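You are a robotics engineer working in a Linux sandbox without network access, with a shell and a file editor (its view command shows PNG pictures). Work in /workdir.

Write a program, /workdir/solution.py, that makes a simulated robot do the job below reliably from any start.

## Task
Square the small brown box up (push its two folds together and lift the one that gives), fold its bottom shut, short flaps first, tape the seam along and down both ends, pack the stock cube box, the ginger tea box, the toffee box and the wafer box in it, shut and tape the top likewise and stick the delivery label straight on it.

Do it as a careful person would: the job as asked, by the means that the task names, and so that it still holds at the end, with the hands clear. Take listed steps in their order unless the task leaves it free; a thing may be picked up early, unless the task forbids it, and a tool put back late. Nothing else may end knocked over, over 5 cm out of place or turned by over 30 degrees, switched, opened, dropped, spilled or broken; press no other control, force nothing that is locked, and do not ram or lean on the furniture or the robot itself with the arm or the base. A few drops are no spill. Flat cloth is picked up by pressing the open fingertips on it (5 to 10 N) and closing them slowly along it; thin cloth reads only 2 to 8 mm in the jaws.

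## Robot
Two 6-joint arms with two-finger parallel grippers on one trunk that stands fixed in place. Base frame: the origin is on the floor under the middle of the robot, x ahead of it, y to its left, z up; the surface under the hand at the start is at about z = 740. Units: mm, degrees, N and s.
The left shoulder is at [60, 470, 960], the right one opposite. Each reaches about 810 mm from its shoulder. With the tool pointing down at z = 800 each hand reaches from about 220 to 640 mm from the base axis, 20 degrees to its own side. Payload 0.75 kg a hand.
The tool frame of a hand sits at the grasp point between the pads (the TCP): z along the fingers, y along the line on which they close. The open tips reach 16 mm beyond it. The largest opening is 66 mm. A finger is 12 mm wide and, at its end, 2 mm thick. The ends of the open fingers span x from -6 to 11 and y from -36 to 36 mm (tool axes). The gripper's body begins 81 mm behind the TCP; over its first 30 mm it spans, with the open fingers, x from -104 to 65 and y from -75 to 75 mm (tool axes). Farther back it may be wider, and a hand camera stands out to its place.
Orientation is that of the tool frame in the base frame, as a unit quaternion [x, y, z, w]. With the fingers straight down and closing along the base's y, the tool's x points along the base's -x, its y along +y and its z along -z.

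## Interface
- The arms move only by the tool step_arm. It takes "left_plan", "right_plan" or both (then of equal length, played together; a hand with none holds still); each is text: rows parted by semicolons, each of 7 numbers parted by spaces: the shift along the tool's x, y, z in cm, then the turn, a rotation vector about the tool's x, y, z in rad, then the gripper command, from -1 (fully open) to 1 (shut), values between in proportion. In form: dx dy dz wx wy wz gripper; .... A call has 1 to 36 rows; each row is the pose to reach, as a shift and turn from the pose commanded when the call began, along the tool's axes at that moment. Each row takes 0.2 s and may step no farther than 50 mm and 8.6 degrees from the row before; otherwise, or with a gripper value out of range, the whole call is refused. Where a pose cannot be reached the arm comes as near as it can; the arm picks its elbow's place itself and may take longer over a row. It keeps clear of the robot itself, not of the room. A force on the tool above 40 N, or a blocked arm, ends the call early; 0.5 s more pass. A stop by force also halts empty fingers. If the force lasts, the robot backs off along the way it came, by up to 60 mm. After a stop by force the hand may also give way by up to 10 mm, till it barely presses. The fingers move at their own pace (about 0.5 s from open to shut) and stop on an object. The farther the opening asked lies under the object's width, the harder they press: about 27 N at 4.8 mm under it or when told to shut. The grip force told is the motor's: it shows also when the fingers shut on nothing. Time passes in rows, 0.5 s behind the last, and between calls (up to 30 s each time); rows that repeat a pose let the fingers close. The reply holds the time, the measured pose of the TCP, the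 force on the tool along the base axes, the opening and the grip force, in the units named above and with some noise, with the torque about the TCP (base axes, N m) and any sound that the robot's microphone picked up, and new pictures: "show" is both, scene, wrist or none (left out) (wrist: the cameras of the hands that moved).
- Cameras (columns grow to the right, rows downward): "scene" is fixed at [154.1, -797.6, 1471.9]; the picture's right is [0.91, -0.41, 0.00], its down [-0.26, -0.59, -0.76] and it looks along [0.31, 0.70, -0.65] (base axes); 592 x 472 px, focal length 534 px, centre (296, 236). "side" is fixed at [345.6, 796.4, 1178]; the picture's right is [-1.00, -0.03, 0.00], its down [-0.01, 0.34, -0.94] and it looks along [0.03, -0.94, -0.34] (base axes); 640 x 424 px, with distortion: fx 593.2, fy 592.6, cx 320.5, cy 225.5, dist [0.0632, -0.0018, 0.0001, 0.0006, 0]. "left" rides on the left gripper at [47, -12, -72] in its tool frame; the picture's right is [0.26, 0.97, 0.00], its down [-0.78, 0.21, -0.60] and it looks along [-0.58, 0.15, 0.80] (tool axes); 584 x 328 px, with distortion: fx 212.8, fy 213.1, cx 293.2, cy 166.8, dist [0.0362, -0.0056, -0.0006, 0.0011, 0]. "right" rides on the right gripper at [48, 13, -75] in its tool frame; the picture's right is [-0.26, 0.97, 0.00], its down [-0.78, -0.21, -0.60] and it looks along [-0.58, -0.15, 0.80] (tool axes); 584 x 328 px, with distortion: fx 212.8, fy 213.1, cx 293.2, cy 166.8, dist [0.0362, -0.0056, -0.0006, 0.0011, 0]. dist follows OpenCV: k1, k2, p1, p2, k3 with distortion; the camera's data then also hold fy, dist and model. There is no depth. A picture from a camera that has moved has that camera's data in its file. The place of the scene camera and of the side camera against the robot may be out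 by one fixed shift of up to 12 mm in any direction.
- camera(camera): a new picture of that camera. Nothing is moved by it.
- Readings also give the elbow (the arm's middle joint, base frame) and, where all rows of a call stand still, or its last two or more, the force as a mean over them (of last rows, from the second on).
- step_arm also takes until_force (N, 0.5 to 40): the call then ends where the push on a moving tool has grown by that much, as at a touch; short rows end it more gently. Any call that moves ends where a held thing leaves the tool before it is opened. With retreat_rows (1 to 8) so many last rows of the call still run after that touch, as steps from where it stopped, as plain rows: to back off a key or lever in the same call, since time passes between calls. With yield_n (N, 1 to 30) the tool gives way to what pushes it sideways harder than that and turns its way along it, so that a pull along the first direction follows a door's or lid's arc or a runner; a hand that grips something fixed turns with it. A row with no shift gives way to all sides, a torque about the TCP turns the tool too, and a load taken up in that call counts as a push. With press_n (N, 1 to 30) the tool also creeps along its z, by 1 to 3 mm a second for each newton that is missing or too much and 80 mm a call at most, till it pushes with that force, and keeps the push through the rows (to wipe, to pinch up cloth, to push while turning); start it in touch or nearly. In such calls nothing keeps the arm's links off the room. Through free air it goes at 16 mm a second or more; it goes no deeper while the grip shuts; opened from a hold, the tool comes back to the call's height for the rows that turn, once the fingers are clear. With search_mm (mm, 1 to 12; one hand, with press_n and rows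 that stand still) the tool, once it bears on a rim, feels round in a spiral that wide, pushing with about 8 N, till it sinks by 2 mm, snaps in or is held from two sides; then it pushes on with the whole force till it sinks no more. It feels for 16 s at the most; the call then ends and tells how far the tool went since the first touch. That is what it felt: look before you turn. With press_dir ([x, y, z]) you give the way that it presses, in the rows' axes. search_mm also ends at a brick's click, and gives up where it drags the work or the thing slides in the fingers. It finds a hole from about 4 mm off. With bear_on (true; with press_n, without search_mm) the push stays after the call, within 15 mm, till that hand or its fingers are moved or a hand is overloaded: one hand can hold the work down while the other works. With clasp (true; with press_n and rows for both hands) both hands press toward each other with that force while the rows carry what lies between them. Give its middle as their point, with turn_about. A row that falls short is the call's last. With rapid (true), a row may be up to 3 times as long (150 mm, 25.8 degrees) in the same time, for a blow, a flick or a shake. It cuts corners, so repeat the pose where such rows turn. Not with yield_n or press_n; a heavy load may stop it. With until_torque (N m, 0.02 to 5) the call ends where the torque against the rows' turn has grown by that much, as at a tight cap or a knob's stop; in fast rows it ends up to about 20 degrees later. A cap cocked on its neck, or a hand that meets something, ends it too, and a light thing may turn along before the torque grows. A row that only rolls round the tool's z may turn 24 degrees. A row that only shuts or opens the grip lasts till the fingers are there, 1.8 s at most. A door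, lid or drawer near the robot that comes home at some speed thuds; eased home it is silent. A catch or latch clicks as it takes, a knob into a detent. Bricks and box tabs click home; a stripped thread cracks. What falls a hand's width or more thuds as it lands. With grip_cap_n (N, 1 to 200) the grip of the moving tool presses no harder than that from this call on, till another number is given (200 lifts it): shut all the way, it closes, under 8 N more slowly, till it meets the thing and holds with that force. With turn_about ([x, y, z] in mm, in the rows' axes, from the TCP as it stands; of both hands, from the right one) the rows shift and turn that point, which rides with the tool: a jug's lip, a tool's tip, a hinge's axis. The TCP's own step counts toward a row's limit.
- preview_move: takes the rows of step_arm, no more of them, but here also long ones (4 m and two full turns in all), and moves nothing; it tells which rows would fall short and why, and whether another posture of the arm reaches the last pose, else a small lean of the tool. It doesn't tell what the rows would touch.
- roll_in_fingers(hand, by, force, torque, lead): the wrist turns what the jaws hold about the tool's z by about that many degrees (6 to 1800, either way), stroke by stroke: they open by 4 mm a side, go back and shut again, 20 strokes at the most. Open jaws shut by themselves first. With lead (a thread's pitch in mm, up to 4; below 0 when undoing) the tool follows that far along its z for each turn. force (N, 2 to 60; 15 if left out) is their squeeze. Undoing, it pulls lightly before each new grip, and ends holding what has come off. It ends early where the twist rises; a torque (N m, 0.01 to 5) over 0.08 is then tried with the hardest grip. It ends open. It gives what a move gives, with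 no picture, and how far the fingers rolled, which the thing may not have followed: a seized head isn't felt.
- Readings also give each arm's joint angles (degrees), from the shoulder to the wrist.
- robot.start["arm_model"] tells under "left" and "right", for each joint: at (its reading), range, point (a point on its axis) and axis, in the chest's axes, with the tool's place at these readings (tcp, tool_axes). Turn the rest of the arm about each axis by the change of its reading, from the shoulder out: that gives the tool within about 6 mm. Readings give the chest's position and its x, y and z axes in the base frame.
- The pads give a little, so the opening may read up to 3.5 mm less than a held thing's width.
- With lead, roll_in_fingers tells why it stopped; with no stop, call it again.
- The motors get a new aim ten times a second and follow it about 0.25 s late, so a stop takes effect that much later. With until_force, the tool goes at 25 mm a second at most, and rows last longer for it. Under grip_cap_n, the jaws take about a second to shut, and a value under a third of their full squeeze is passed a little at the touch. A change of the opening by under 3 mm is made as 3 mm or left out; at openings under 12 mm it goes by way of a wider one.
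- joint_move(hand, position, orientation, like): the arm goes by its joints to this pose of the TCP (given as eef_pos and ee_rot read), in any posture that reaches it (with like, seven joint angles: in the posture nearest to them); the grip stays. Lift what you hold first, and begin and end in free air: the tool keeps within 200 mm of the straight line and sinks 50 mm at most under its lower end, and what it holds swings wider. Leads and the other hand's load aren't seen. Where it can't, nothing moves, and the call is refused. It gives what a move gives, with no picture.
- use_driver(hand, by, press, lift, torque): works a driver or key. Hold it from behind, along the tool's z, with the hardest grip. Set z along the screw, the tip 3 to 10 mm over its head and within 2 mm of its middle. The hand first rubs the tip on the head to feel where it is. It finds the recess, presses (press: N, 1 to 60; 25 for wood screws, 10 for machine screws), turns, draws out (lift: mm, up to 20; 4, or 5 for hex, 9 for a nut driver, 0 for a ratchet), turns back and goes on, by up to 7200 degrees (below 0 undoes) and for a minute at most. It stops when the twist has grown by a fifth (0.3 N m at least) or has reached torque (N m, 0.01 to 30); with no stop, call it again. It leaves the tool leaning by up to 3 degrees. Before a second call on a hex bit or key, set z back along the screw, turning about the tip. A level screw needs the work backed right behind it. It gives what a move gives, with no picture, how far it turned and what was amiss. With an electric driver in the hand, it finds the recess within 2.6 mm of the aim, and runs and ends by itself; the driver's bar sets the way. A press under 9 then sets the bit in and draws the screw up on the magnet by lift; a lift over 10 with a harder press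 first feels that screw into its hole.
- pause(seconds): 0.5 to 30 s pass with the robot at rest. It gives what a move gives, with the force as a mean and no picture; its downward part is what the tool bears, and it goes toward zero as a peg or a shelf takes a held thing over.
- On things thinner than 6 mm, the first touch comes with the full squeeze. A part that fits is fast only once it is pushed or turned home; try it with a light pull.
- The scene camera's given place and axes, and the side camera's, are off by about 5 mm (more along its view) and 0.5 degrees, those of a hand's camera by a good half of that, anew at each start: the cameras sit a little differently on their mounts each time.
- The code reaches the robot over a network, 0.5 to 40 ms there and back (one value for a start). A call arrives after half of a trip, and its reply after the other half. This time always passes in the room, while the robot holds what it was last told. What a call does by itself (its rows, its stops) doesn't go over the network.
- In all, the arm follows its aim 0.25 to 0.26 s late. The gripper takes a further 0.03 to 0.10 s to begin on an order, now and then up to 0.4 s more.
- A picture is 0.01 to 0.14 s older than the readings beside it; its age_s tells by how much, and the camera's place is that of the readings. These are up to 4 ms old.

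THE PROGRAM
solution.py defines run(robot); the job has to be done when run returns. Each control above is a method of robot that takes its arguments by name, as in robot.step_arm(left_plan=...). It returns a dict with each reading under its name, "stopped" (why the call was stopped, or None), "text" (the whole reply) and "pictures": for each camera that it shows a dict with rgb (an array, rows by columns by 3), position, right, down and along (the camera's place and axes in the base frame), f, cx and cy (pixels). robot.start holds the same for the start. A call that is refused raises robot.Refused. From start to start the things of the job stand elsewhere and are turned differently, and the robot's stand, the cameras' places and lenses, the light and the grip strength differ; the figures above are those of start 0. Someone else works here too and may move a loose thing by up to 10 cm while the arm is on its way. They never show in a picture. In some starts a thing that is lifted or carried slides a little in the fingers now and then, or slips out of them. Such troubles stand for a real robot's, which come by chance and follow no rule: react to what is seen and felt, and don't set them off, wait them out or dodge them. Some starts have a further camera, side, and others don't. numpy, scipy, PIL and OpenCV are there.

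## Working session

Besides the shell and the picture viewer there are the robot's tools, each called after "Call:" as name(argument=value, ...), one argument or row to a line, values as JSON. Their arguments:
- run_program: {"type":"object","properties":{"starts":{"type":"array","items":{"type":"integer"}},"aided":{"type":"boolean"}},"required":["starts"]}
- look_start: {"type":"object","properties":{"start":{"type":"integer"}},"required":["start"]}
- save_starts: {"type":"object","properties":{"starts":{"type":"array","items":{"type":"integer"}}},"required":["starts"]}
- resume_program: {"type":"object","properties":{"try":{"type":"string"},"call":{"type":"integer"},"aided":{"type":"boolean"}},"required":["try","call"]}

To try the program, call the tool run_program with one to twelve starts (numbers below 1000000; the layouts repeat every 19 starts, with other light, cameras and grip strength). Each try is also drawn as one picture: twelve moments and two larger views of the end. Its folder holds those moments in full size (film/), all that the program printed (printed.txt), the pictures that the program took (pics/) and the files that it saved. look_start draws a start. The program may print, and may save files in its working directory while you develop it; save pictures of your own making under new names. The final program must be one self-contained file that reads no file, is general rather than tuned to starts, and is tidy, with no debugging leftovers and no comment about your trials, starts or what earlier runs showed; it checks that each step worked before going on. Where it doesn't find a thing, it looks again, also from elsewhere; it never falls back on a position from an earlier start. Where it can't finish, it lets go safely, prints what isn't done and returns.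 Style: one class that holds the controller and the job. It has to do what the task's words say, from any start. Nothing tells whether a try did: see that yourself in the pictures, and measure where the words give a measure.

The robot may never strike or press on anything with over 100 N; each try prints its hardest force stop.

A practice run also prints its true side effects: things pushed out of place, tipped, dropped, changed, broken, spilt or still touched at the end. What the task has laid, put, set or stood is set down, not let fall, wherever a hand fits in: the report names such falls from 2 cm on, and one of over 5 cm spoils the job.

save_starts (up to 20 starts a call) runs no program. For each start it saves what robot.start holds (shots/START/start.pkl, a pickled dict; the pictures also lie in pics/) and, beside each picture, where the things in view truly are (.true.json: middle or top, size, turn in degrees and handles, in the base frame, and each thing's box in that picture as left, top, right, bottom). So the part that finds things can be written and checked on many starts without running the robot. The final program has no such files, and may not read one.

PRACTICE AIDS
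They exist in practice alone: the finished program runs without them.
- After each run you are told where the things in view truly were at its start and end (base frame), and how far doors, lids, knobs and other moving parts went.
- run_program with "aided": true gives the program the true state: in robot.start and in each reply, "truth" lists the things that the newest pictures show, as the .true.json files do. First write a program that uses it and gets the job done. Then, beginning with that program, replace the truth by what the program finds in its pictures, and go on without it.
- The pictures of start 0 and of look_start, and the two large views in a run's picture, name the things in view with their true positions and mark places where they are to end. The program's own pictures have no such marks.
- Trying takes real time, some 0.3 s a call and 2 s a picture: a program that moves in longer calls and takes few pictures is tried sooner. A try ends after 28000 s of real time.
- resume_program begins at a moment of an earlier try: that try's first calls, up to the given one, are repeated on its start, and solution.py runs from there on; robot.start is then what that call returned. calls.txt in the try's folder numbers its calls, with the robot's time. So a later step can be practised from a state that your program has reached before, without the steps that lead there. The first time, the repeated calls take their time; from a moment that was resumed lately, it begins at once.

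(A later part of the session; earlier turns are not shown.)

```bash
cd /workdir && wc src/*.py
```

```text
  205  1138  7481 src/a_geom.py
   43   294  1850 src/b_box.py
   97   644  5202 src/b_see.py
   90   642  4545 src/b_things.py
  192  1791 10491 src/b_ways.py
  329  2179 17353 src/c_ctrl.py
  114   882  7465 src/d_look.py
  137   984  8536 src/e_find.py
  110   624  5795 src/f_carry.py
  483  2817 25693 src/g_job.py
    4     3    43 src/z_run.py
 1804 11998 94454 total
```

```bash
cd /workdir && cat src/c_ctrl.py
```

```text
BEST, GOOD, WORST = 27, 8, -25
STRAIGHT = .15
PACKING_GRIPS = [(pitch / 4 - 2, pitch, 0, side) for pitch in (8, 15) for side in (1, -1)]
SHIFTING_GRIPS = [(abs(pitch) / 8 + abs(roll) / 1.5, pitch, roll, side) for pitch in (0, 12, -12, 24, -24, 36)
                  for roll in (0, 9, -9, 17, -17, 23, -23, 28, -28) for side in (1, -1)]


def least(merits):
    """The least of some merits; once one is hopeless, the rest are not worked out."""
    found = BEST
    for merit in merits:
        found = min(found, merit)
        if found < WORST:
            break
    return found


class Trouble(Exception):
    """A step could not be done."""


class Packer:
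    """The two arms, what is known of the table, and the job."""

    def __init__(self, robot):
        self.robot = robot
        self.reading = robot.start
        self.random = np.random.default_rng(0)
        # Calibration: joint offsets, shift of the arm's base, pose of the camera on the hand.
        self.offset = {h: np.zeros(6) for h in SIDE}
        self.base = {h: np.zeros(3) for h in SIDE}
        self.mount = dict(MOUNT)
        self.cast = {}
        # Control: wanted joint readings, their last direction, a correction, and the pose last commanded.
        self.wanted = {h: self.joints(h) for h in SIDE}
        self.way = {h: np.zeros(6) for h in SIDE}
        self.trim = {h: np.zeros(6) for h in SIDE}
        self.load = {h: np.zeros(4) for h in SIDE}
        self.command = {h: forward(h, q - lag(h, q, 0, self.load[h])) for h, q in self.wanted.items()}
        self.opening = {h: OPEN for h in SIDE}
        # The room: each thing's numbers and blocks, balls round what each hand holds, and the hands that are at work.
        self.known = {}
        self.stance = 'flat'
        self.table = None
        self.solids = {'stand': [block(pose(), [-200, -800, 700], [175, 800, 836])],
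                       'shoulders': [block(pose(p), [-90, -90, -150], [80, 90, 50]) for p in SHOULDER.values()]}
        self.held = {h: np.zeros((0, 4)) for h in SIDE}
        self.holding = {}
        self.busy = set()
        self.heard = ''
        # The job: where the box is shut and where it is filled, how gun and label are held, and what is packed.
        self.bench = self.filling = self.grip = self.pinch = None
        self.packed = {}

    # -------------------------------------------------------------- where the arms are

    def joints(self, hand):
        return np.radians(np.delete(self.reading[hand + '_joint angles'], 2))

    def tool(self, hand, q):
        return shifted(forward(hand, q + self.offset[hand]), self.base[hand])

    def at(self, hand):
        return self.tool(hand, self.joints(hand))

    def aim(self, hand):
        return self.tool(hand, self.wanted[hand])

    def pressing(self, hand, direction):
        """How far a hand is held back from its aim: about 2 mm for each newton."""
        return (self.aim(hand) - self.at(hand))[:3, 3] @ direction

    def postures(self, hand, T):
        found = [q - self.offset[hand] for q in inverse(hand, shifted(T, -self.base[hand]))]
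        return [q for q in found if (q > JOINT_LOW).all() and (q < JOINT_HIGH).all()]

    def balls(self, hand, path, opening=None, held=None):
        """Centres (postures x balls x 3) and radii of the balls round an arm, its hand and its load."""
        if opening is None:
            opening = self.reading[hand + '_width'] if hand in self.holding else self.opening[hand]
        points, _, R = chain(hand, np.atleast_2d(path) + self.offset[hand])
        points = points + self.base[hand]
        local = np.vstack([hand_balls(hand, opening), self.held[hand] if held is None else held])
        share = np.linspace(.15, 1, 6)[:, None]
        fore = points[:, 4:5] + share * (points[:, 2:3] - points[:, 4:5])
        centres = points[:, 5:6] + local[:, :3] @ R.transpose(0, 2, 1)
        return np.concatenate([centres, fore], 1), np.r_[local[:, 3], [36] * 6]

    def obstacles(self, ignore=()):
        return [solid for name in self.solids if name not in ignore for solid in self.solids[name]]

    def arm_gap(self, hand, path):
        """For each posture, the distance to the other arm."""
        (centres, radii), (theirs, sizes) = self.balls(hand, path), self.balls(OTHER[hand], self.wanted[OTHER[hand]])
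        square = (centres ** 2).sum(-1)[..., None] + (theirs[0] ** 2).sum(-1) - 2 * centres @ theirs[0].T
        return ((np.sqrt(np.maximum(square, 0)) - sizes).min(-1) - radii).min(1)

    def clearance(self, hand, path, ignore=(), opening=None, held=None):
        """For each posture, the least distance to the table, the things on it and the other arm."""
        centres, radii = self.balls(hand, path, opening, held)
        room = np.full(centres.shape[:2], 999.0) if 'table' in ignore else centres[..., 2] - TABLE
        for solid in self.obstacles(ignore):
            room = np.minimum(room, block_distance(centres, solid))
        room = (room - radii).min(1)
        return room if 'arm' in ignore else np.minimum(room, self.arm_gap(hand, path) - 15)

    # -------------------------------------------------------------- planning

    def follow(self, hand, q, poses, counts):
        """The joint path from q along straight lines through poses, or None if the arm cannot follow."""
        path, start = [q], self.tool(hand, q)
        for T, count in zip(poses, counts):
            done, step = 0.0, 1 / count
            while done < 1 - 1e-9:
                found = self.postures(hand, between(start, T, min(1, done + step)))
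                found = [f for f in found if np.abs(f - path[-1]).max() < .25]
                if found:
                    path.append(found[0])
                    done, step = done + step, min(2 * step, 1 / count)
                elif step * count > .2:
                    step /= 2
                else:
                    return None
            start = T

    @staticmethod
    def counts(start, poses, mm, deg):
        steps = [apart(A, B) for A, B in zip([start] + poses, poses)]
        return [max(1, math.ceil(max(far / mm, turn / deg))) for far, turn in steps]

    def ways(self, hand, poses):
        """The joint paths, one for each posture of the wrist that can do it, through these poses."""
        counts = self.counts(poses[0], poses[1:], 30, 7)
        paths = [self.follow(hand, q, poses[1:], counts) for q in self.postures(hand, poses[0])]
        return [p for p in paths if p is not None]

    @staticmethod
    def ease(path):
        """Degrees to spare along a path: to the joint ends, a stretched elbow and a straight wrist."""
        return math.degrees(min((path - JOINT_LOW).min(), (JOINT_HIGH - path).min(), path[:, 2].min() - .4,
                                np.abs(path[:, 4]).min() + .05))

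    def rate(self, hand, poses, ignore=(), opening=None, held=None):
        """The merit (BEST at most) of the best joint path through poses, and that path."""
        best = (-999, None)
        for path in self.ways(hand, poses):
            ease, room = self.ease(path), self.clearance(hand, path, (*ignore, 'arm'), opening, held).min()
            merit = min(ease, 15) + min(room, 12) + 4 * min(ease - 4, 0) + 4 * min(room - 1, 0)
            merit -= .3 * np.abs(path[0] - self.wanted[hand]).sum()
            best = max(best, (merit, path), key=lambda r: r[0])
        return best

    @staticmethod
    def best(options, merit):
        """Of options (cost, ...), the one whose merit less its cost is greatest, without its cost; and its merit."""
        score, found = -9999, (None, -999)
        for cost, *option in sorted(options, key=lambda o: o[0]):
            if score >= BEST - 2 - cost:
                break
            value = merit(*option)
            if value - cost > score:
                score, found = value - cost, (option, value)
        return found

    def choose(self, hand, script, options, ignore=(), opening=None):
        """The poses that a script gives for the best of its options, and their merit."""
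        option, merit = self.best(options, lambda *o: self.rate(hand, script(*o), ignore, opening)[0])
        return script(*option), merit

    def route(self, hand, start, goal):
        """Corners of a joint path between two postures that keeps clear of everything and does not tip the load."""
        ends, scale = np.array([start, goal]), np.array([500, 500, 400, 200, 250, 120])
        at_ends = self.clearance(hand, ends)

        def length(a, b):
            return np.linalg.norm((a - b) * scale, axis=-1)

        def lever(path):
            return np.abs(np.cross(self.load[hand][:3], chain(hand, path)[2][:, 2])[:, 1]).max()

        def free(a, b):
            path = np.linspace(a, b, int(length(a, b) / 12) + 2)
            if (np.abs(path[:, 4]) < STRAIGHT).sum() > 20 or lever(path) > max(lever(ends) + 1, 16):
                return False
            needed = np.minimum((at_ends - 2 + .15 * length(path[:, None], ends)).min(1), 22)
            return (self.clearance(hand, path) >= needed).all()

        if free(start, goal):
            return [start, goal]
        trees = [[[start]], [[goal]]]
        for attempt in range(1200):
            mine, theirs = trees[attempt % 2], trees[1 - attempt % 2]
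            branch = mine[self.random.integers(len(mine))]
            new = branch[-1] + self.random.uniform(0, .4) * (theirs[0][0] - branch[-1])
            new = new + (self.random.normal(size=6) - [0, 1, .5, 0, 0, 0]) * self.random.uniform(20, 110) / scale
            new = np.clip(new, np.maximum(JOINT_LOW, [-1, -.9, .5, -9, -9, -9]), np.minimum(JOINT_HIGH, [1.8, 9, 2.7, 9, 9, 9]))
            if abs(new[4]) < .2 or not free(branch[-1], new):
                continue
            mine.append(branch + [new])
            nearest = min(theirs, key=lambda b: length(b[-1], new) * self.random.uniform(.6, 1))
            if free(new, nearest[-1]):
                corners = (mine[-1] + nearest[::-1])[::1 - 2 * (attempt % 2)]
                short = [0]
                while short[-1] < len(corners) - 1:
                    short.append(next(k for k in range(len(corners) - 1, short[-1], -1)
                                      if k == short[-1] + 1 or free(corners[short[-1]], corners[k])))
                return [corners[k] for k in short]
        raise Trouble('the %s arm has no free way' % hand)

    # -------------------------------------------------------------- moving

    def call(self, control, **arguments):
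        reply = getattr(self.robot, control)(**arguments)
        if 'clock' in reply:
            self.reading = reply
        self.heard += ''.join(line for line in reply['text'].split('\n') if line.startswith('heard'))
        return reply

    def play(self, paths, **options):
        """Plays joint paths of equal length, aiming past sag and friction. After a mere jolt it goes on."""
        first = stops = 0
        while first < len(next(iter(paths.values()))):
            plans = {hand + '_plan': self.rows(hand, path[first:first + 36]) for hand, path in paths.items()}
            reply = self.call('step_arm', **plans, **options)
            if not reply['stopped'] and 'out of reach' not in reply['text']:
                first += 36
                continue
            jolt = re.search(r'row (\d+).*(held thing left|passed its limit)', reply['text'])
            first, stops = first + (int(jolt[1]) - 1 if jolt else 0), stops + 1
            harmless = jolt and stops < 3 and all(not self.lost(hand) and apart(self.at(hand), self.tool(hand, path[first]))[0] < 30
                                                  for hand, path in paths.items())
            for hand in SIDE:
                self.command[hand] = forward(hand, self.joints(hand))
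                self.wanted[hand] = self.joints(hand) if hand in paths else self.wanted[hand]
            for hand in SIDE:
                self.jump(hand, paths[hand][first] if harmless and hand in paths else self.wanted[hand])
            if not harmless:
                raise Trouble('a move ended early: %s' % (reply['stopped'] or 'it was out of reach'))

    def jump(self, hand, q):
        """Takes an arm by its joints to a posture nearby. Unlike rows, this does not build on the last command."""
        self.wanted[hand], self.way[hand], self.trim[hand] = q, np.zeros(6), np.zeros(6)
        aim = q - lag(hand, q, 0, self.load[hand])
        T = forward(hand, aim)
        self.call('joint_move', hand=hand, position=T[:3, 3].tolist(), like=np.insert(np.degrees(aim), 2, 0).tolist(),
                  orientation=Rotation.from_matrix(T[:3, :3]).as_quat().tolist())
        self.command[hand] = T

    def rows(self, hand, path):
        origin, rows = inv(self.command[hand]), []
        for q in path:
            self.way[hand] = np.clip(self.way[hand] + np.degrees(q - self.wanted[hand]) / .1, -1, 1)
            self.wanted[hand] = q
            self.trim[hand] = self.trim[hand] * (self.trim[hand] * self.way[hand] > 0)
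            aim = forward(hand, q + self.trim[hand] - lag(hand, q, self.way[hand], self.load[hand]))
            far, turn = apart(self.command[hand], aim)
            self.command[hand] = between(self.command[hand], aim, 1 / max(far / 49, turn / 8.4, 1))
            step = origin @ self.command[hand]
            row = [*step[:3, 3] / 10, *rotvec(step[:3, :3]), 1 - 2 * self.opening[hand] / OPEN]
            rows.append(' '.join('%.6f' % v for v in row))
        return ';'.join(rows)

    def move(self, targets, mm=24, deg=5, **options):
        """Moves hands along straight lines, each to a pose or through a list of poses, mm and deg a row."""
        targets = {h: [T] if isinstance(T, np.ndarray) else list(T) for h, T in targets.items()}
        counts = np.max([self.counts(self.aim(h), T, mm, deg) for h, T in targets.items()], 0)
        paths = {h: [self.wanted[h]] for h in targets}
        for leg, count in enumerate(counts):
            for count in (count, 2 * count, 4 * count):
                legs = {h: self.follow(h, paths[h][-1], [T[leg]], [count]) for h, T in targets.items()}
                if any(p is None for p in legs.values()):
                    raise Trouble('a move is out of reach')
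                if len({len(p) for p in legs.values()}) == 1:
                    break
            for hand, path in legs.items():
                paths[hand] += list(path[1:]) + [path[-1]] * (max(map(len, legs.values())) - len(path))
        self.play({h: p[1:] for h, p in paths.items()}, **options)

    def travel(self, hand, goal):
        """Takes an arm round whatever is in its way to a posture, more slowly if it carries something.

        Rows do not settle which way a straight wrist bends next, so that stretch goes by the joints. With a load that
        would tip, it is done with the forearm level.
        """
        def line(a, b):
            poses = [forward(hand, q) for q in np.linspace(a, b, 13)]
            far, turn = 12 * np.max([apart(A, B) for A, B in zip(poses, poses[1:])], 0)
            count = math.ceil(max(far / 36, turn / 6.8, np.abs(a - b).max() / .2, .5) / (.65 if hand in self.holding else 1))
            return [a + (b - a) * k / count for k in (.3, *range(1, count), count - .3, count)]
        self.trim[hand], ends, path = np.zeros(6), [self.wanted[hand], goal], []
        if self.load[hand][:3].any() and ends[0][4] * goal[4] < 0:
            ends[1:1] = [np.r_[.3, -.35, 2.15, np.sign(q[3:5]) * [1.57, STRAIGHT], .5 - 1.57 * np.sign(q[3])] for q in ends]
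        stops = [q for a, b in zip(ends[::2], ends[1::2]) for q in self.route(hand, a, b)]
        for a, b in zip(stops, stops[1:]):
            if a[4] * b[4] < 0:
                before, after = (a + (b - a) * np.clip((abs(a[4]) + d) / abs(a[4] - b[4]), 0, 1) for d in (-STRAIGHT, STRAIGHT))
                self.play({hand: path + line(a, before)})
                self.jump(hand, after)
                path, a = [], after
            path += line(a, b)
        self.play({hand: path + [goal]})

    def park(self, hand):
        rest = pose([300, 450 * SIDE[hand], 1090], rot(EY, -25) @ DOWN)
        postures = [q for roll in range(0, 360, 45) for q in self.postures(hand, rest @ pose(R=rot(UP, roll)))]
        self.travel(hand, min(postures, key=lambda q: np.abs(q - self.wanted[hand]).sum()))

    def reach(self, hand, poses, ignore=()):
        """Travels to the first of some poses, in the posture from which the rest are best followed."""
        merit, path = self.rate(hand, poses, ignore)
        if merit < WORST:
            raise Trouble('the %s hand cannot get at its work' % hand)
        if OTHER[hand] not in self.busy and self.arm_gap(hand, path).min() < 50:
            self.park(OTHER[hand])
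        self.travel(hand, path[0])

    def settle(self, *hands):
        """Makes up for what friction still holds the joints back."""
        for hand in hands:
            error = self.wanted[hand] - self.joints(hand)
            self.trim[hand] = self.trim[hand] + np.where(error * self.way[hand] > 0, error, 0)
        self.play({h: [self.wanted[h]] for h in hands})

    def jaws(self, hand, opening, rows=2, **options):
        self.opening[hand] = opening
        self.play({hand: [self.wanted[hand]] * rows}, **options)
        return self.reading[hand + '_width']
```

```bash
cd /workdir && cat src/g_job.py
```

```text
    # -------------------------------------------------------------- making the box

    def box(self):
        return box_pose(self.stance, self.known[self.stance])

    def crease(self, flap):
        return hinge(flap, 0, self.known[self.stance][3])

    def squaring(self, x, ignore=()):
        """Both hands' ways for squaring a flat carton that lies at x, and their merit."""
        ignore = (*ignore, 'box', 'table')
        stops = [(heel / 3 + abs(slant - 30) / 4, heel, slant, side) for heel in (0, 10) for slant in (30, 20, 12, 36) for side in (1, -1)]
        stop, left = self.choose('left', partial(squaring_stop, x), stops, ignore, 0)
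        lifts = [(abs(y) / 10, y, side) for y in (0, -35, 35) for side in (1, -1)]
        lift, right = self.choose('right', partial(squaring_lift, x), lifts, ignore, OPEN)
        return {'left': stop, 'right': lift}, min(left, right)

    def standing(self, x, ignore=()):
        options = [(abs(along) / 5 + abs(abs(slant) - 20) / 8, along, slant, side)
                   for along in (0, -25, 25) for slant in (-30, -15, 0, 15, 22, 30, 37) for side in (1, -1)]
        return self.choose('right', partial(standing_up, x, box_pose('inverted', self.bench - CREEP)), options, (*ignore, 'box'), 50)

    def turning(self, x, filling, ignore=()):
        def script(hand, turn, rolls):
            return turning_over(hand, box_pose('inverted', x), box_pose('upright', filling), turn, rolls[hand])
        options = [(abs(left - 100) / 8 + right / 3, turn, dict(left=left, right=right))
                   for turn in (1, -1) for left in (100, 75, 125, 150) for right in (0, 12)]
        return self.choose_both(script, options, (0, OPEN), ignore)

    def sliding(self, stance, x, place, ignore=()):
        def script(hand, along, pitches):
            return clasping(hand, box_pose(stance, x), box_pose(stance, place), 36 if stance == 'upright' else -30, along,
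                            pitches[hand])
        options = [(abs(along) / 10 + (left + right - 18) / 4, along, dict(left=left, right=right))
                   for along in (0, -30) for left in (9, 28) for right in (9, 28)]
        return self.choose_both(script, options, (OPEN, OPEN), ignore)

    def closing(self, B, crease, ignore=()):
        options = [((turn - 38) / 1.5, side, turn) for side in (1, -1) for turn in (38, 46, 54)]
        return self.choose('left', partial(holding_long, B, crease), options, ('box', *ignore), OPEN)

    def course(self, stance, x, grip, ignore=()):
        """The tool's way when it tapes a box that stands at x, and its merit."""
        way = [taping(box_pose(stance, x), *step) @ grip for steps in taping_steps(stance, grip) for step in steps]
        return way, self.rate('right', way, ('box', 'tape gun', *ignore), 22, gun_balls(grip))[0]

    def choose_places(self):
        """Chooses where the box is shut and where it is filled."""
        def for_filling(x):
            yield min(2 * gap(footprint(x), fixed), (x[0] - self.table[0]) / 2 - 25)
            yield self.turning(x, x, GOODS)[1] + 14

        def for_shutting(x):
            yield 2 * min(gap(footprint(x), fixed), gap(footprint(x - CREEP), fixed))
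            yield (x[0] - self.table[0]) / 2 - 27
            yield self.course('upright', x, gun_grip(11), GOODS)[1] + 11
            yield self.course('inverted', x, gun_grip(11), GOODS)[1] + 11
            yield self.closing(box_pose('upright', x), hinge(LEFT), GOODS)[1] + 8
            yield self.sliding('upright', self.filling, x, GOODS)[1] + 12
        fixed = self.obstacles(('box', 'stand', 'shoulders', *GOODS))
        shifts = [(np.linalg.norm(shift) / 8, FILLING + shift) for shift in itertools.product((0, -15, 15, 30), (0, 15, 30, 45), (0, 6))]
        (self.filling,), _ = self.best(shifts, lambda x: least(for_filling(x)))
        shifts = [(np.linalg.norm(np.multiply(shift, [1, .7, 2])) / 10, BENCH + shift)
                  for shift in itertools.product((0, 10, -10, 20, -20, 30), (0, -20, -40, -60, 20), (0, -4, -8, -12, 4))]
        (self.bench,), _ = self.best(shifts, lambda x: least(for_shutting(x)))

    def choose_drag(self):
        """Where to press on the flat carton and how to draw it so that it can be squared and stood up."""
        def merits(along, pull):
            x = dragged(flat, along, pull)
            if pull.any():
                yield 3 * (gap(flat_solids(x)[0], fixed) - min(room, 20)) + 30
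                yield 3 * (x[0] - min(flat[0], self.table[0] + 105)) + 30
            yield self.standing(squared(x), GOODS)[1] + 6
            yield self.squaring(x, GOODS)[1] + (2 if pull.any() else 8)
        fixed, flat = self.obstacles(('box', 'stand', 'shoulders', *GOODS)), self.known['flat']
        room = gap(flat_solids(flat)[0], fixed)
        drags = [(4 + far / 20, along, rot(UP, toward) @ EX * far)
                 for along in (-130, 0, 130) for far in (40, 70, 100) for toward in range(0, 360, 45)]
        return self.best([(0, 0, 0 * EX)] + drags, lambda *o: least(merits(*o)))[0]

    def make_room(self, place):
        """Moves the goods that the box or the left hand would hit, if the carton is squared at this place."""
        def free(name, x):
            solid, = goods_solids(name, x)
            return gap(solid, areas) > 10 and all((block_distance(c, solid) - r).min() > 8 for c, r in lanes)
        areas = [footprint(self.bench - CREEP, 10), footprint(self.filling, 45)]
        areas += flat_solids(place) if np.abs(place - self.known['flat']).max() > 1 else []
        ways = [ways['left'] for ways, _ in (self.squaring(place), self.sliding('upright', self.filling, self.bench, GOODS),
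                                             *[self.turning(x, self.filling, GOODS) for x in (self.bench, self.filling)])]
        paths = [self.rate('left', way, ('box', 'table', *GOODS), 0)[1] for way in ways]
        lanes = [self.balls('left', path, 0) for path in paths if path is not None]
        for name in sorted(GOODS, key=lambda name: -self.known[name][1]):
            if not free(name, self.known[name]):
                self.shift_goods(name, [x for x in self.free_spots(name) if free(name, x)])

    def lay_out(self):
        """Clears the work place, and draws the flat carton to where both hands get at it."""
        self.choose_places()
        for _ in range(4):
            flat = self.see('right', 'flat')
            along, pull = self.choose_drag()
            self.make_room(dragged(flat, along, pull))
            if not pull.any():
                return
            way, _ = self.choose('right', partial(dragging, flat, along, pull), [(0, 0), (0, 60), (0, -60)], ('box', 'table'), 0)
            self.opening['right'] = 0
            self.reach('right', way, ('box', 'table'))
            for leg, mm in ((way[1], 12), (way[2], 2), (way[3:], 6)):
                self.move({'right': leg}, mm=mm)

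    def square(self):
        self.lay_out()
        ways, _ = self.squaring(self.see('right', 'flat'))
        stop, lift = ways.values()
        self.together(ways, (0, OPEN), ('box', 'table'))
        if not self.unmoved('right', 'flat'):
            raise Trouble('the box has been moved')
        self.both(ways, 1, 1, 8)
        self.move({'right': lift[2]}, mm=3)
        self.move({'right': lift[3:7]}, mm=4)
        self.move({'right': lift[7:9]}, mm=8)
        self.move({'left': stop[2:5], 'right': lift[8:11]}, mm=6)
        self.move({'right': lift[11]}, mm=5)
        if self.pressing('right', -UP) < 2:
            raise Trouble('the fold has not risen')
        self.move({'left': stop[5:]}, mm=15)
        self.move({'right': lift[12:]}, mm=8)
        self.note('tube', squared(self.known['flat']))
        if abs(self.see('right', 'tube')[3]) > 30:
            raise Trouble('the box has sprung back')

    def stand_up(self):
        """Stands the tube on its top flaps, so that its bottom is up."""
        way, _ = self.standing(self.known['tube'])
        self.opening['right'] = OPEN
        self.park('left')
        self.reach('right', way, ('box',))
        self.move({'right': way[1]}, mm=12)
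        if not 1 < self.jaws('right', 0) < 12:
            self.jaws('right', OPEN)
            raise Trouble('the fingers missed the flap')
        self.move({'right': way[2:6]}, mm=12, deg=4)
        self.jaws('right', 50)
        self.move({'right': way[6]})
        self.note('inverted', np.r_[self.bench - CREEP, .7 * self.known['tube'][3], np.zeros(4)])
        self.see('right', 'inverted')

    def turn_over(self):
        if self.turning(self.see('right', 'inverted'), self.filling)[1] < 3:
            self.slide(self.filling)
        ways, _ = self.turning(self.known['inverted'], self.filling)
        self.together(ways, (0, OPEN))
        self.both(ways, 1, 1, 12)
        self.settle(*SIDE)
        for first, last, mm in ((2, 2, 4), (3, 16, 12), (17, 17, 5), (18, 19, 8)):
            self.both(ways, first, last, mm)
        self.note('inverted', np.r_[self.filling, self.known['inverted'][3:]])
        if self.taped(0):
            raise Trouble('the box has not turned over')
        self.note('upright', np.r_[self.filling, np.zeros(5)])

    def slide(self, place):
        """Both hands clasp the standing box and slide it to a place, unless it stands there."""
        x = self.known[self.stance]
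        if np.linalg.norm(x[:2] - place[:2]) > 20 or abs(x[2] - place[2]) > 7:
            ways, _ = self.sliding(self.stance, x, place)
            self.together(ways, (OPEN, OPEN))
            self.both(ways, 1, 1, 12)
            self.settle(*SIDE)
            self.both(ways, 2, 2, 4)
            self.both(ways, 3, 6, 7)
            self.note(self.stance, np.r_[place, x[3:]])
            self.see('right', self.stance)

    def bend_long_flaps(self, script, rest):
        ways = {hand: script(hand, self.box()) for hand in SIDE}
        self.together(ways, (OPEN, OPEN))
        self.both(ways, 1, 99, 7)
        self.note_flaps({LEFT: rest, RIGHT: rest})
        self.see('right', 'upright')

    # -------------------------------------------------------------- packing

    def next_goods(self):
        """The first of the goods still to be packed that lies, or can be laid, where the right hand can take it."""
        for name in GOODS:
            if name not in self.packed.values():
                if self.handy(name, self.known[name]) > GOOD:
                    return name
                spots = [x for x in self.free_spots(name) if self.handy(name, x) > GOOD]
                if spots:
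                    self.shift_goods(name, spots)
                    return name
        raise Trouble('the right hand cannot get at the goods')

    def pack(self):
        def way_in(row, tilt, turn):
            end = packing(self.box(), half, column, row, tilt) @ pose(R=rot(UP, turn)) @ grip
            return [shifted(end, self.box()[:3, :3] @ [-x * column, -y * row, z]) for x, y, z in ((10, 25, 200), (2, 2, 35), (0, 0, 2))]
        if self.see('right', 'upright')[[4 + LEFT, 4 + RIGHT]].mean() > -10:
            self.bend_long_flaps(spreading, -25)
        name = self.next_goods()
        grip = self.lift_goods('right', name, PACKING_GRIPS)
        half = goods_solids(name, self.known[name])[0][1]
        column = 1 if GOODS[name][1][2] > 35 else -1
        options = [(abs(tilt - 15) / 2 - row, row, tilt, turn) for row in (1, -1) if (column, row) not in self.packed
                   for tilt in (12, 15, 18, 21) for turn in (0, 180)]
        opening = min(2 * half[1] + 9, OPEN)
        (row, *rest), _ = self.best(options, lambda *o: self.rate('right', way_in(*o), ('table',), opening)[0])
        self.put('right', way_in(row, *rest), opening, 'upright')
        middle = self.known['upright'][:2]
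        if not self.spot([self.picture('right')], name, middle - [110, 75], middle + [110, 75], [0]):
            raise Trouble('the %s is not in the box' % name)
        self.packed[column, row] = name

    # -------------------------------------------------------------- shutting and taping

    def fold(self, flap, along):
        script = partial(folding, self.box(), self.crease(flap), along, flap in (NEAR, FAR))
        options = [(abs(slant) / 2, side, slant) for side in (1, -1) for slant in (0, 8, -8, 16, -16)]
        way, _ = self.choose('right', script, options, ('box',), 0)
        self.opening['right'] = 0
        self.reach('right', way, ('box',))
        self.move({'right': way[1]}, mm=15)
        self.move({'right': way[2:]}, mm=7)
        return way

    def note_flaps(self, angles):
        self.note(self.stance, with_flaps(self.known[self.stance], angles))

    def fold_in(self):
        """Folds the short upper flaps, and the left one over them so that it keeps them down."""
        lowest = self.known[self.stance][[4 + LEFT, 4 + RIGHT]].min()
        if lowest < -8:
            self.bend_long_flaps(partial(raising, start=lowest), 5)
        self.slide(self.bench)
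        self.park('left')
        for flap in (NEAR, FAR, NEAR, FAR):
            if self.known[self.stance][4 + flap] < 52:
                way = self.fold(flap, 0)
                self.move({'right': [way[-3], shifted(way[-3], 100 * UP)]})
                self.note_flaps({flap: 68})
                self.see('right', self.stance, otherwise={flap: 10})
        if self.known[self.stance][[4 + NEAR, 4 + FAR]].min() < 45:
            raise Trouble('the short flaps do not stay folded')
        self.slide(self.bench)
        fold, _ = self.choose('left', partial(folding_left, self.box(), self.crease(LEFT)),
                              [(0, 0, 0), (5, -10, 7), (10, -20, 14), (15, -30, 20)], ('box',), OPEN)
        hold = holding_short(self.box())
        self.together({'left': fold, 'right': hold}, (OPEN, OPEN))
        self.move({'right': hold[1]})
        self.move({'right': hold[2]}, mm=6)
        self.move({'left': fold[1]}, mm=15)
        self.move({'left': fold[2:6]}, mm=7)
        self.move({'right': [shifted(hold[2], 30 * UP), back(shifted(hold[2], 30 * UP), 100)]})
        self.move({'left': fold[6:9]}, mm=7)
        self.move({'left': fold[9:] + [shifted(fold[-1], [-30, 190, 30])]})
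        self.note_flaps({NEAR: 85, FAR: 85, LEFT: 43})
        self.see('right', self.stance)

    def shut(self):
        """Folds the upper flaps as far as they are still open, and leaves the left hand holding them down."""
        if self.known[self.stance][4 + LEFT] < 30:
            self.fold_in()
        standing = self.known[self.stance][4 + RIGHT] < 75
        if standing:
            self.fold(RIGHT, -55)
            self.note_flaps({RIGHT: 90})
            self.busy = {'right'}
        hold, _ = self.closing(self.box(), self.crease(LEFT))
        self.opening['left'] = OPEN
        self.reach('left', hold, ('box',))
        self.move({'left': hold[1:]}, mm=7)
        if standing:
            self.move({'right': shifted(self.aim('right'), self.box()[:3, :3] @ [0, -60, 100])})
        self.busy = {'left'}
        self.note_flaps(dict.fromkeys(range(4), 90))
        if self.see('right', self.stance, otherwise={RIGHT: 45})[4 + RIGHT] < 70:
            raise Trouble('the long flaps are not down')

    def gun_in_hand(self, grip):
        """How far from this grip a picture shows the gun to have slid between the jaws."""
        def slid(s):
            return pose([s[0], 0, s[1]], rot(EY, s[2]))

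        def model(s):
            return gun_model(self.at('right') @ slid(s) @ inv(grip))
        views = [self.picture('right')]
        rough = self.search(views, model, [np.array([0, 0, a]) for a in range(-30, 31, 6)], [4, 4, 3])
        return slid(self.refine(views, model, rough, [4, 4, 4])[0])

    def take_gun(self):
        """Brings the gun to the far end of the box, and tells whether it sits well enough in the hand to tape with."""
        course = partial(self.course, self.stance, self.known[self.stance])
        self.see('right', 'tape gun')
        costs = {slant: 38 - slant - course(gun_grip(slant))[1] for slant in (15, 11, 7)}
        options = [(cost + abs(aside - 76) / 10 - turn / 8 + nearer / 15, slant, aside, turn, nearer)
                   for slant, cost in costs.items() for aside in (76, 60) for turn in (0, -20, -40) for nearer in (0, 50, 100)]
        self.take('right', 'tape gun', lambda *o: gun_picking(self.known['tape gun'], *o), options, 22, 44, 100)
        G = lying(self.known['tape gun'], GUN_HEIGHT)
        grip = inv(G) @ self.aim('right') @ pose((inv(self.aim('right')) @ self.at('right'))[:3, 3] * [1, 0, 1])
        self.load['right'], self.held['right'] = np.r_[inv(grip)[:3, 3], 4.5], gun_balls(grip)
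        self.move({'right': self.holding['right'][1][3:]}, mm=8, deg=3)
        self.reach('right', course(grip)[0], ('box',))
        self.grip = grip @ inv(self.gun_in_hand(grip))
        return any(path[0, 4] * self.wanted['right'][4] > 0 and self.ease(path) > 3 for path in self.ways('right', course(self.grip)[0]))

    def roll(self, steps, mm=6):
        self.move({'right': [taping(self.box(), *step) @ self.grip for step in steps]}, mm=mm, deg=3)

    def roll_on(self, steps):
        """Sets the roller against an end of the box, firmly enough for the tape to take, and rolls to the last step."""
        end = np.sign(steps[0][0])
        self.roll(steps[:-1], mm=4)
        deeper = np.clip(10 - self.pressing('right', -end * self.box()[:3, 0]), -5, 6)
        self.roll([(x - end * deeper, *rest) for x, *rest in steps[-2:]], mm=4)

    def tape(self):
        """Runs the gun up the far end, along the seam and down the near end, and cuts the tape there."""
        for _ in range(2):
            if self.take_gun():
                break
            self.put_back('right')
        else:
            raise Trouble('the tape gun keeps slipping')
        coming, rising, starting, crossing, rounding, falling, cutting, leaving = taping_steps(self.stance, self.grip)
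        self.roll(coming, mm=10)
        self.roll_on(rising)
        self.roll(starting)
        aside, _ = self.choose('left', partial(holding_aside, self.aim('left'), self.box()),
                               [(turn / 2, turn) for turn in range(0, 33, 8)], ('box',))
        self.move({'left': aside[1:]}, mm=10)
        self.roll(crossing)
        self.roll(rounding)
        self.roll_on(falling)
        self.heard = ''
        self.roll(cutting)
        x, z, slope, askew = cutting[-1]
        for deeper in (5, 10):
            if 'snap' not in self.heard:
                self.roll([(x + deeper, z + 5, slope - 10), (x + deeper, z, slope + 2, askew)], mm=4)
        self.roll(leaving, mm=10)
        self.move({'left': [aside[2], back(aside[2], 100)]})
        self.busy.clear()
        self.put_back('right')
        if 'snap' not in self.heard:
            raise Trouble('the tape was not cut')

    def taped(self, end):
        """Whether a picture shows tape down the far (1) or the near end (-1) of the box, or along its seam (0)."""
        B = self.box()
        points = np.linspace([113.5 * end, 0, 43], [113.5 * end, 0, 21], 6) if end else np.linspace([-95, 0, TOP], [95, 0, TOP], 20)
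        places = self.viewpoints('right', apply(B, points.mean(0)), (170, 270), (30, 55) if end else (0, 35), ('box',),
                                 heading(-end * B[:3, 0]) + np.array([-35, 35]) if end else (0, 360), 22, 1000)
        if not len(places):
            raise Trouble('the tape is not to be seen')
        self.opening['right'] = OPEN
        self.travel('right', min(places, key=lambda q: np.abs(q - self.wanted['right']).sum()))
        view = self.picture('right')
        pixels = np.array([project(view, self.camera(view), apply(B, points + y * EY)) for y in (-7, 7, -52, 52)]).T[::-1]
        hue = map_coordinates(cv2.blur(view['layers'][0] - view['layers'][1], (3, 3)), pixels, order=1)
        light = np.log(map_coordinates(view['layers'][2], pixels, order=1) + .02)
        visible = map_coordinates(view['colours'] != COLOURS.index('hidden'), pixels, order=0).all(1)
        browner, brighter = (shade[:, :2].min(1) - shade[:, 2:].max(1) for shade in (hue, light))
        self.log('HUE', end, fmt(100 * browner[visible]), fmt(100 * brighter[visible]))
        return ((browner > .12) | (brighter > .1))[visible].sum() > .8 * max(visible.sum(), len(points) / 2)

    def seal(self):
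        folded = self.known[self.stance][4 + RIGHT] > 30
        self.see('right', self.stance, otherwise={LEFT: 45, RIGHT: 45} if folded else None)
        self.shut()
        self.tape()
        if not all(self.taped(end) or self.taped(end) for end in (1, 0, -1)):
            raise Trouble('the tape has gaps')

    # -------------------------------------------------------------- the label

    def labelling(self):
        """The left hand's ways to peel the label off and to lay it on the box, the label's place there, and their merit."""
        def ways(turn, side, aside):
            grip, place = label_grip(turn, side), self.box() @ pose([0, aside, TOP])
            return peeling(lying(self.known['feeder'], FEEDER_HEIGHT), grip), laying(place, grip), place

        def merit(*option):
            return least(self.rate('left', way, (touched,), 26)[0] for way, touched in zip(ways(*option), ('feeder', 'box')))
        option, found = self.best([(abs(turn + 15) / 5 + aside / 10, turn, side, aside)
                                   for turn in (0, -15, -25, -35, -45) for side in (1, -1) for aside in (0, 12, 25)], merit)
        return *ways(*option), found

    def peel(self):
        """Takes the label from its feeder; the box makes way if it has to."""
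        self.see('left', 'feeder')
        if self.labelling()[3] < GOOD:
            self.see('right', 'upright')
            self.slide(self.filling)
        way = self.labelling()[0]
        self.opening['left'] = 26
        self.reach('left', way, ('feeder',))
        self.settle('left')
        self.move({'left': way[1]}, mm=6)
        self.jaws('left', 0)
        self.move({'left': way[2:]}, mm=6)
        self.pinch = inv(lying(self.known['feeder'], FEEDER_HEIGHT)) @ way[1]
        self.picture('left')

    def label(self):
        if self.pinch is None:
            self.peel()
        self.busy = {'left'}
        self.see('right', 'upright')
        places = [(aside / 10, self.box() @ pose([0, aside, TOP])) for aside in (0, 12, 25)]
        (place,), _ = self.best(places, lambda place: self.rate('left', laying(place, self.pinch), ('box',))[0])
        lay = laying(place, self.pinch)
        self.reach('left', lay, ('box',))
        self.move({'left': lay[1:3]}, mm=6, deg=3)
        self.dab(place, [38])
        self.opening['left'] = 14
        self.move({'left': [lay[3], lay[3]]})
        self.move({'left': lay[4]}, mm=4)
        self.move({'left': lay[5]})
        self.busy.clear()
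        self.move({'right': shifted(self.aim('right'), 35 * UP)})
        self.dab(place, [14, -14, -42])
        self.move({'right': shifted(self.aim('right'), 60 * UP)})
        self.note('label', [*place[:2, 3], heading(place[:, 0])])
        self.see('right', 'label')

    def dab(self, place, spots):
        """Presses the label on at some spots along it, and stays on the last."""
        way, _ = self.choose('right', partial(dabbing, place, spots), [(0, 1), (0, -1)], ('box',), 36)
        self.opening['right'] = 36
        self.reach('right', way, ('box',))
        self.move({'right': way[1:]}, mm=6)

    # -------------------------------------------------------------- the whole job

    def let_go(self):
        """Draws both hands back from whatever they touch, and sets down what they hold."""
        self.busy.clear()
        for hand in SIDE:
            width = self.reading[hand + '_width']
            if self.lost(hand):
                name = self.unload(hand)
                self.note(name, np.r_[self.at(hand)[:2, 3], self.known[name][2:]])
                self.jaws(hand, OPEN, grip_cap_n=200)
            elif hand not in self.holding and width > self.opening[hand] + 1.5:
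                self.jaws(hand, min(width + 25, OPEN), grip_cap_n=200)
            ways = [shifted(back(self.at(hand), far), up * UP) for far, up in ((50, 40), (0, 60), (50, 0))]
            ways = [T for T in ways if self.follow(hand, self.wanted[hand], [T], [6]) is not None]
            if ways and self.clearance(hand, self.wanted[hand])[0] < 20:
                self.move({hand: ways[0]}, mm=10)
        for hand in list(self.holding):
            self.put_back(hand)
        for hand in SIDE:
            self.park(hand)

    def steps(self):
        return [('find the things', self.survey), ('square the box', self.square), ('stand it up', self.stand_up),
                ('shut and tape its bottom', self.seal), ('turn it over', self.turn_over),
                *[('pack the %s of the goods' % count, self.pack) for count in ('first', 'second', 'third', 'last')],
                ('shut and tape the top', self.seal), ('stick the label on', self.label), ('clear the hands', self.let_go)]

    def attempt(self, what, step):
        try:
            step()
            return True
        except (Trouble, self.robot.Refused) as trouble:
            print('Could not %s: %s.' % (what, trouble))
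            return False

    def work(self):
        steps = self.steps()
        for k, (what, step) in enumerate(steps):
            for _ in range(3):
                if self.attempt(what, step):
                    break
                self.attempt('let go', self.let_go)
            else:
                print('Not done: %s.' % ', '.join(what for what, _ in steps[k:]))
                return
        print('The box is packed, taped and labelled.')
```

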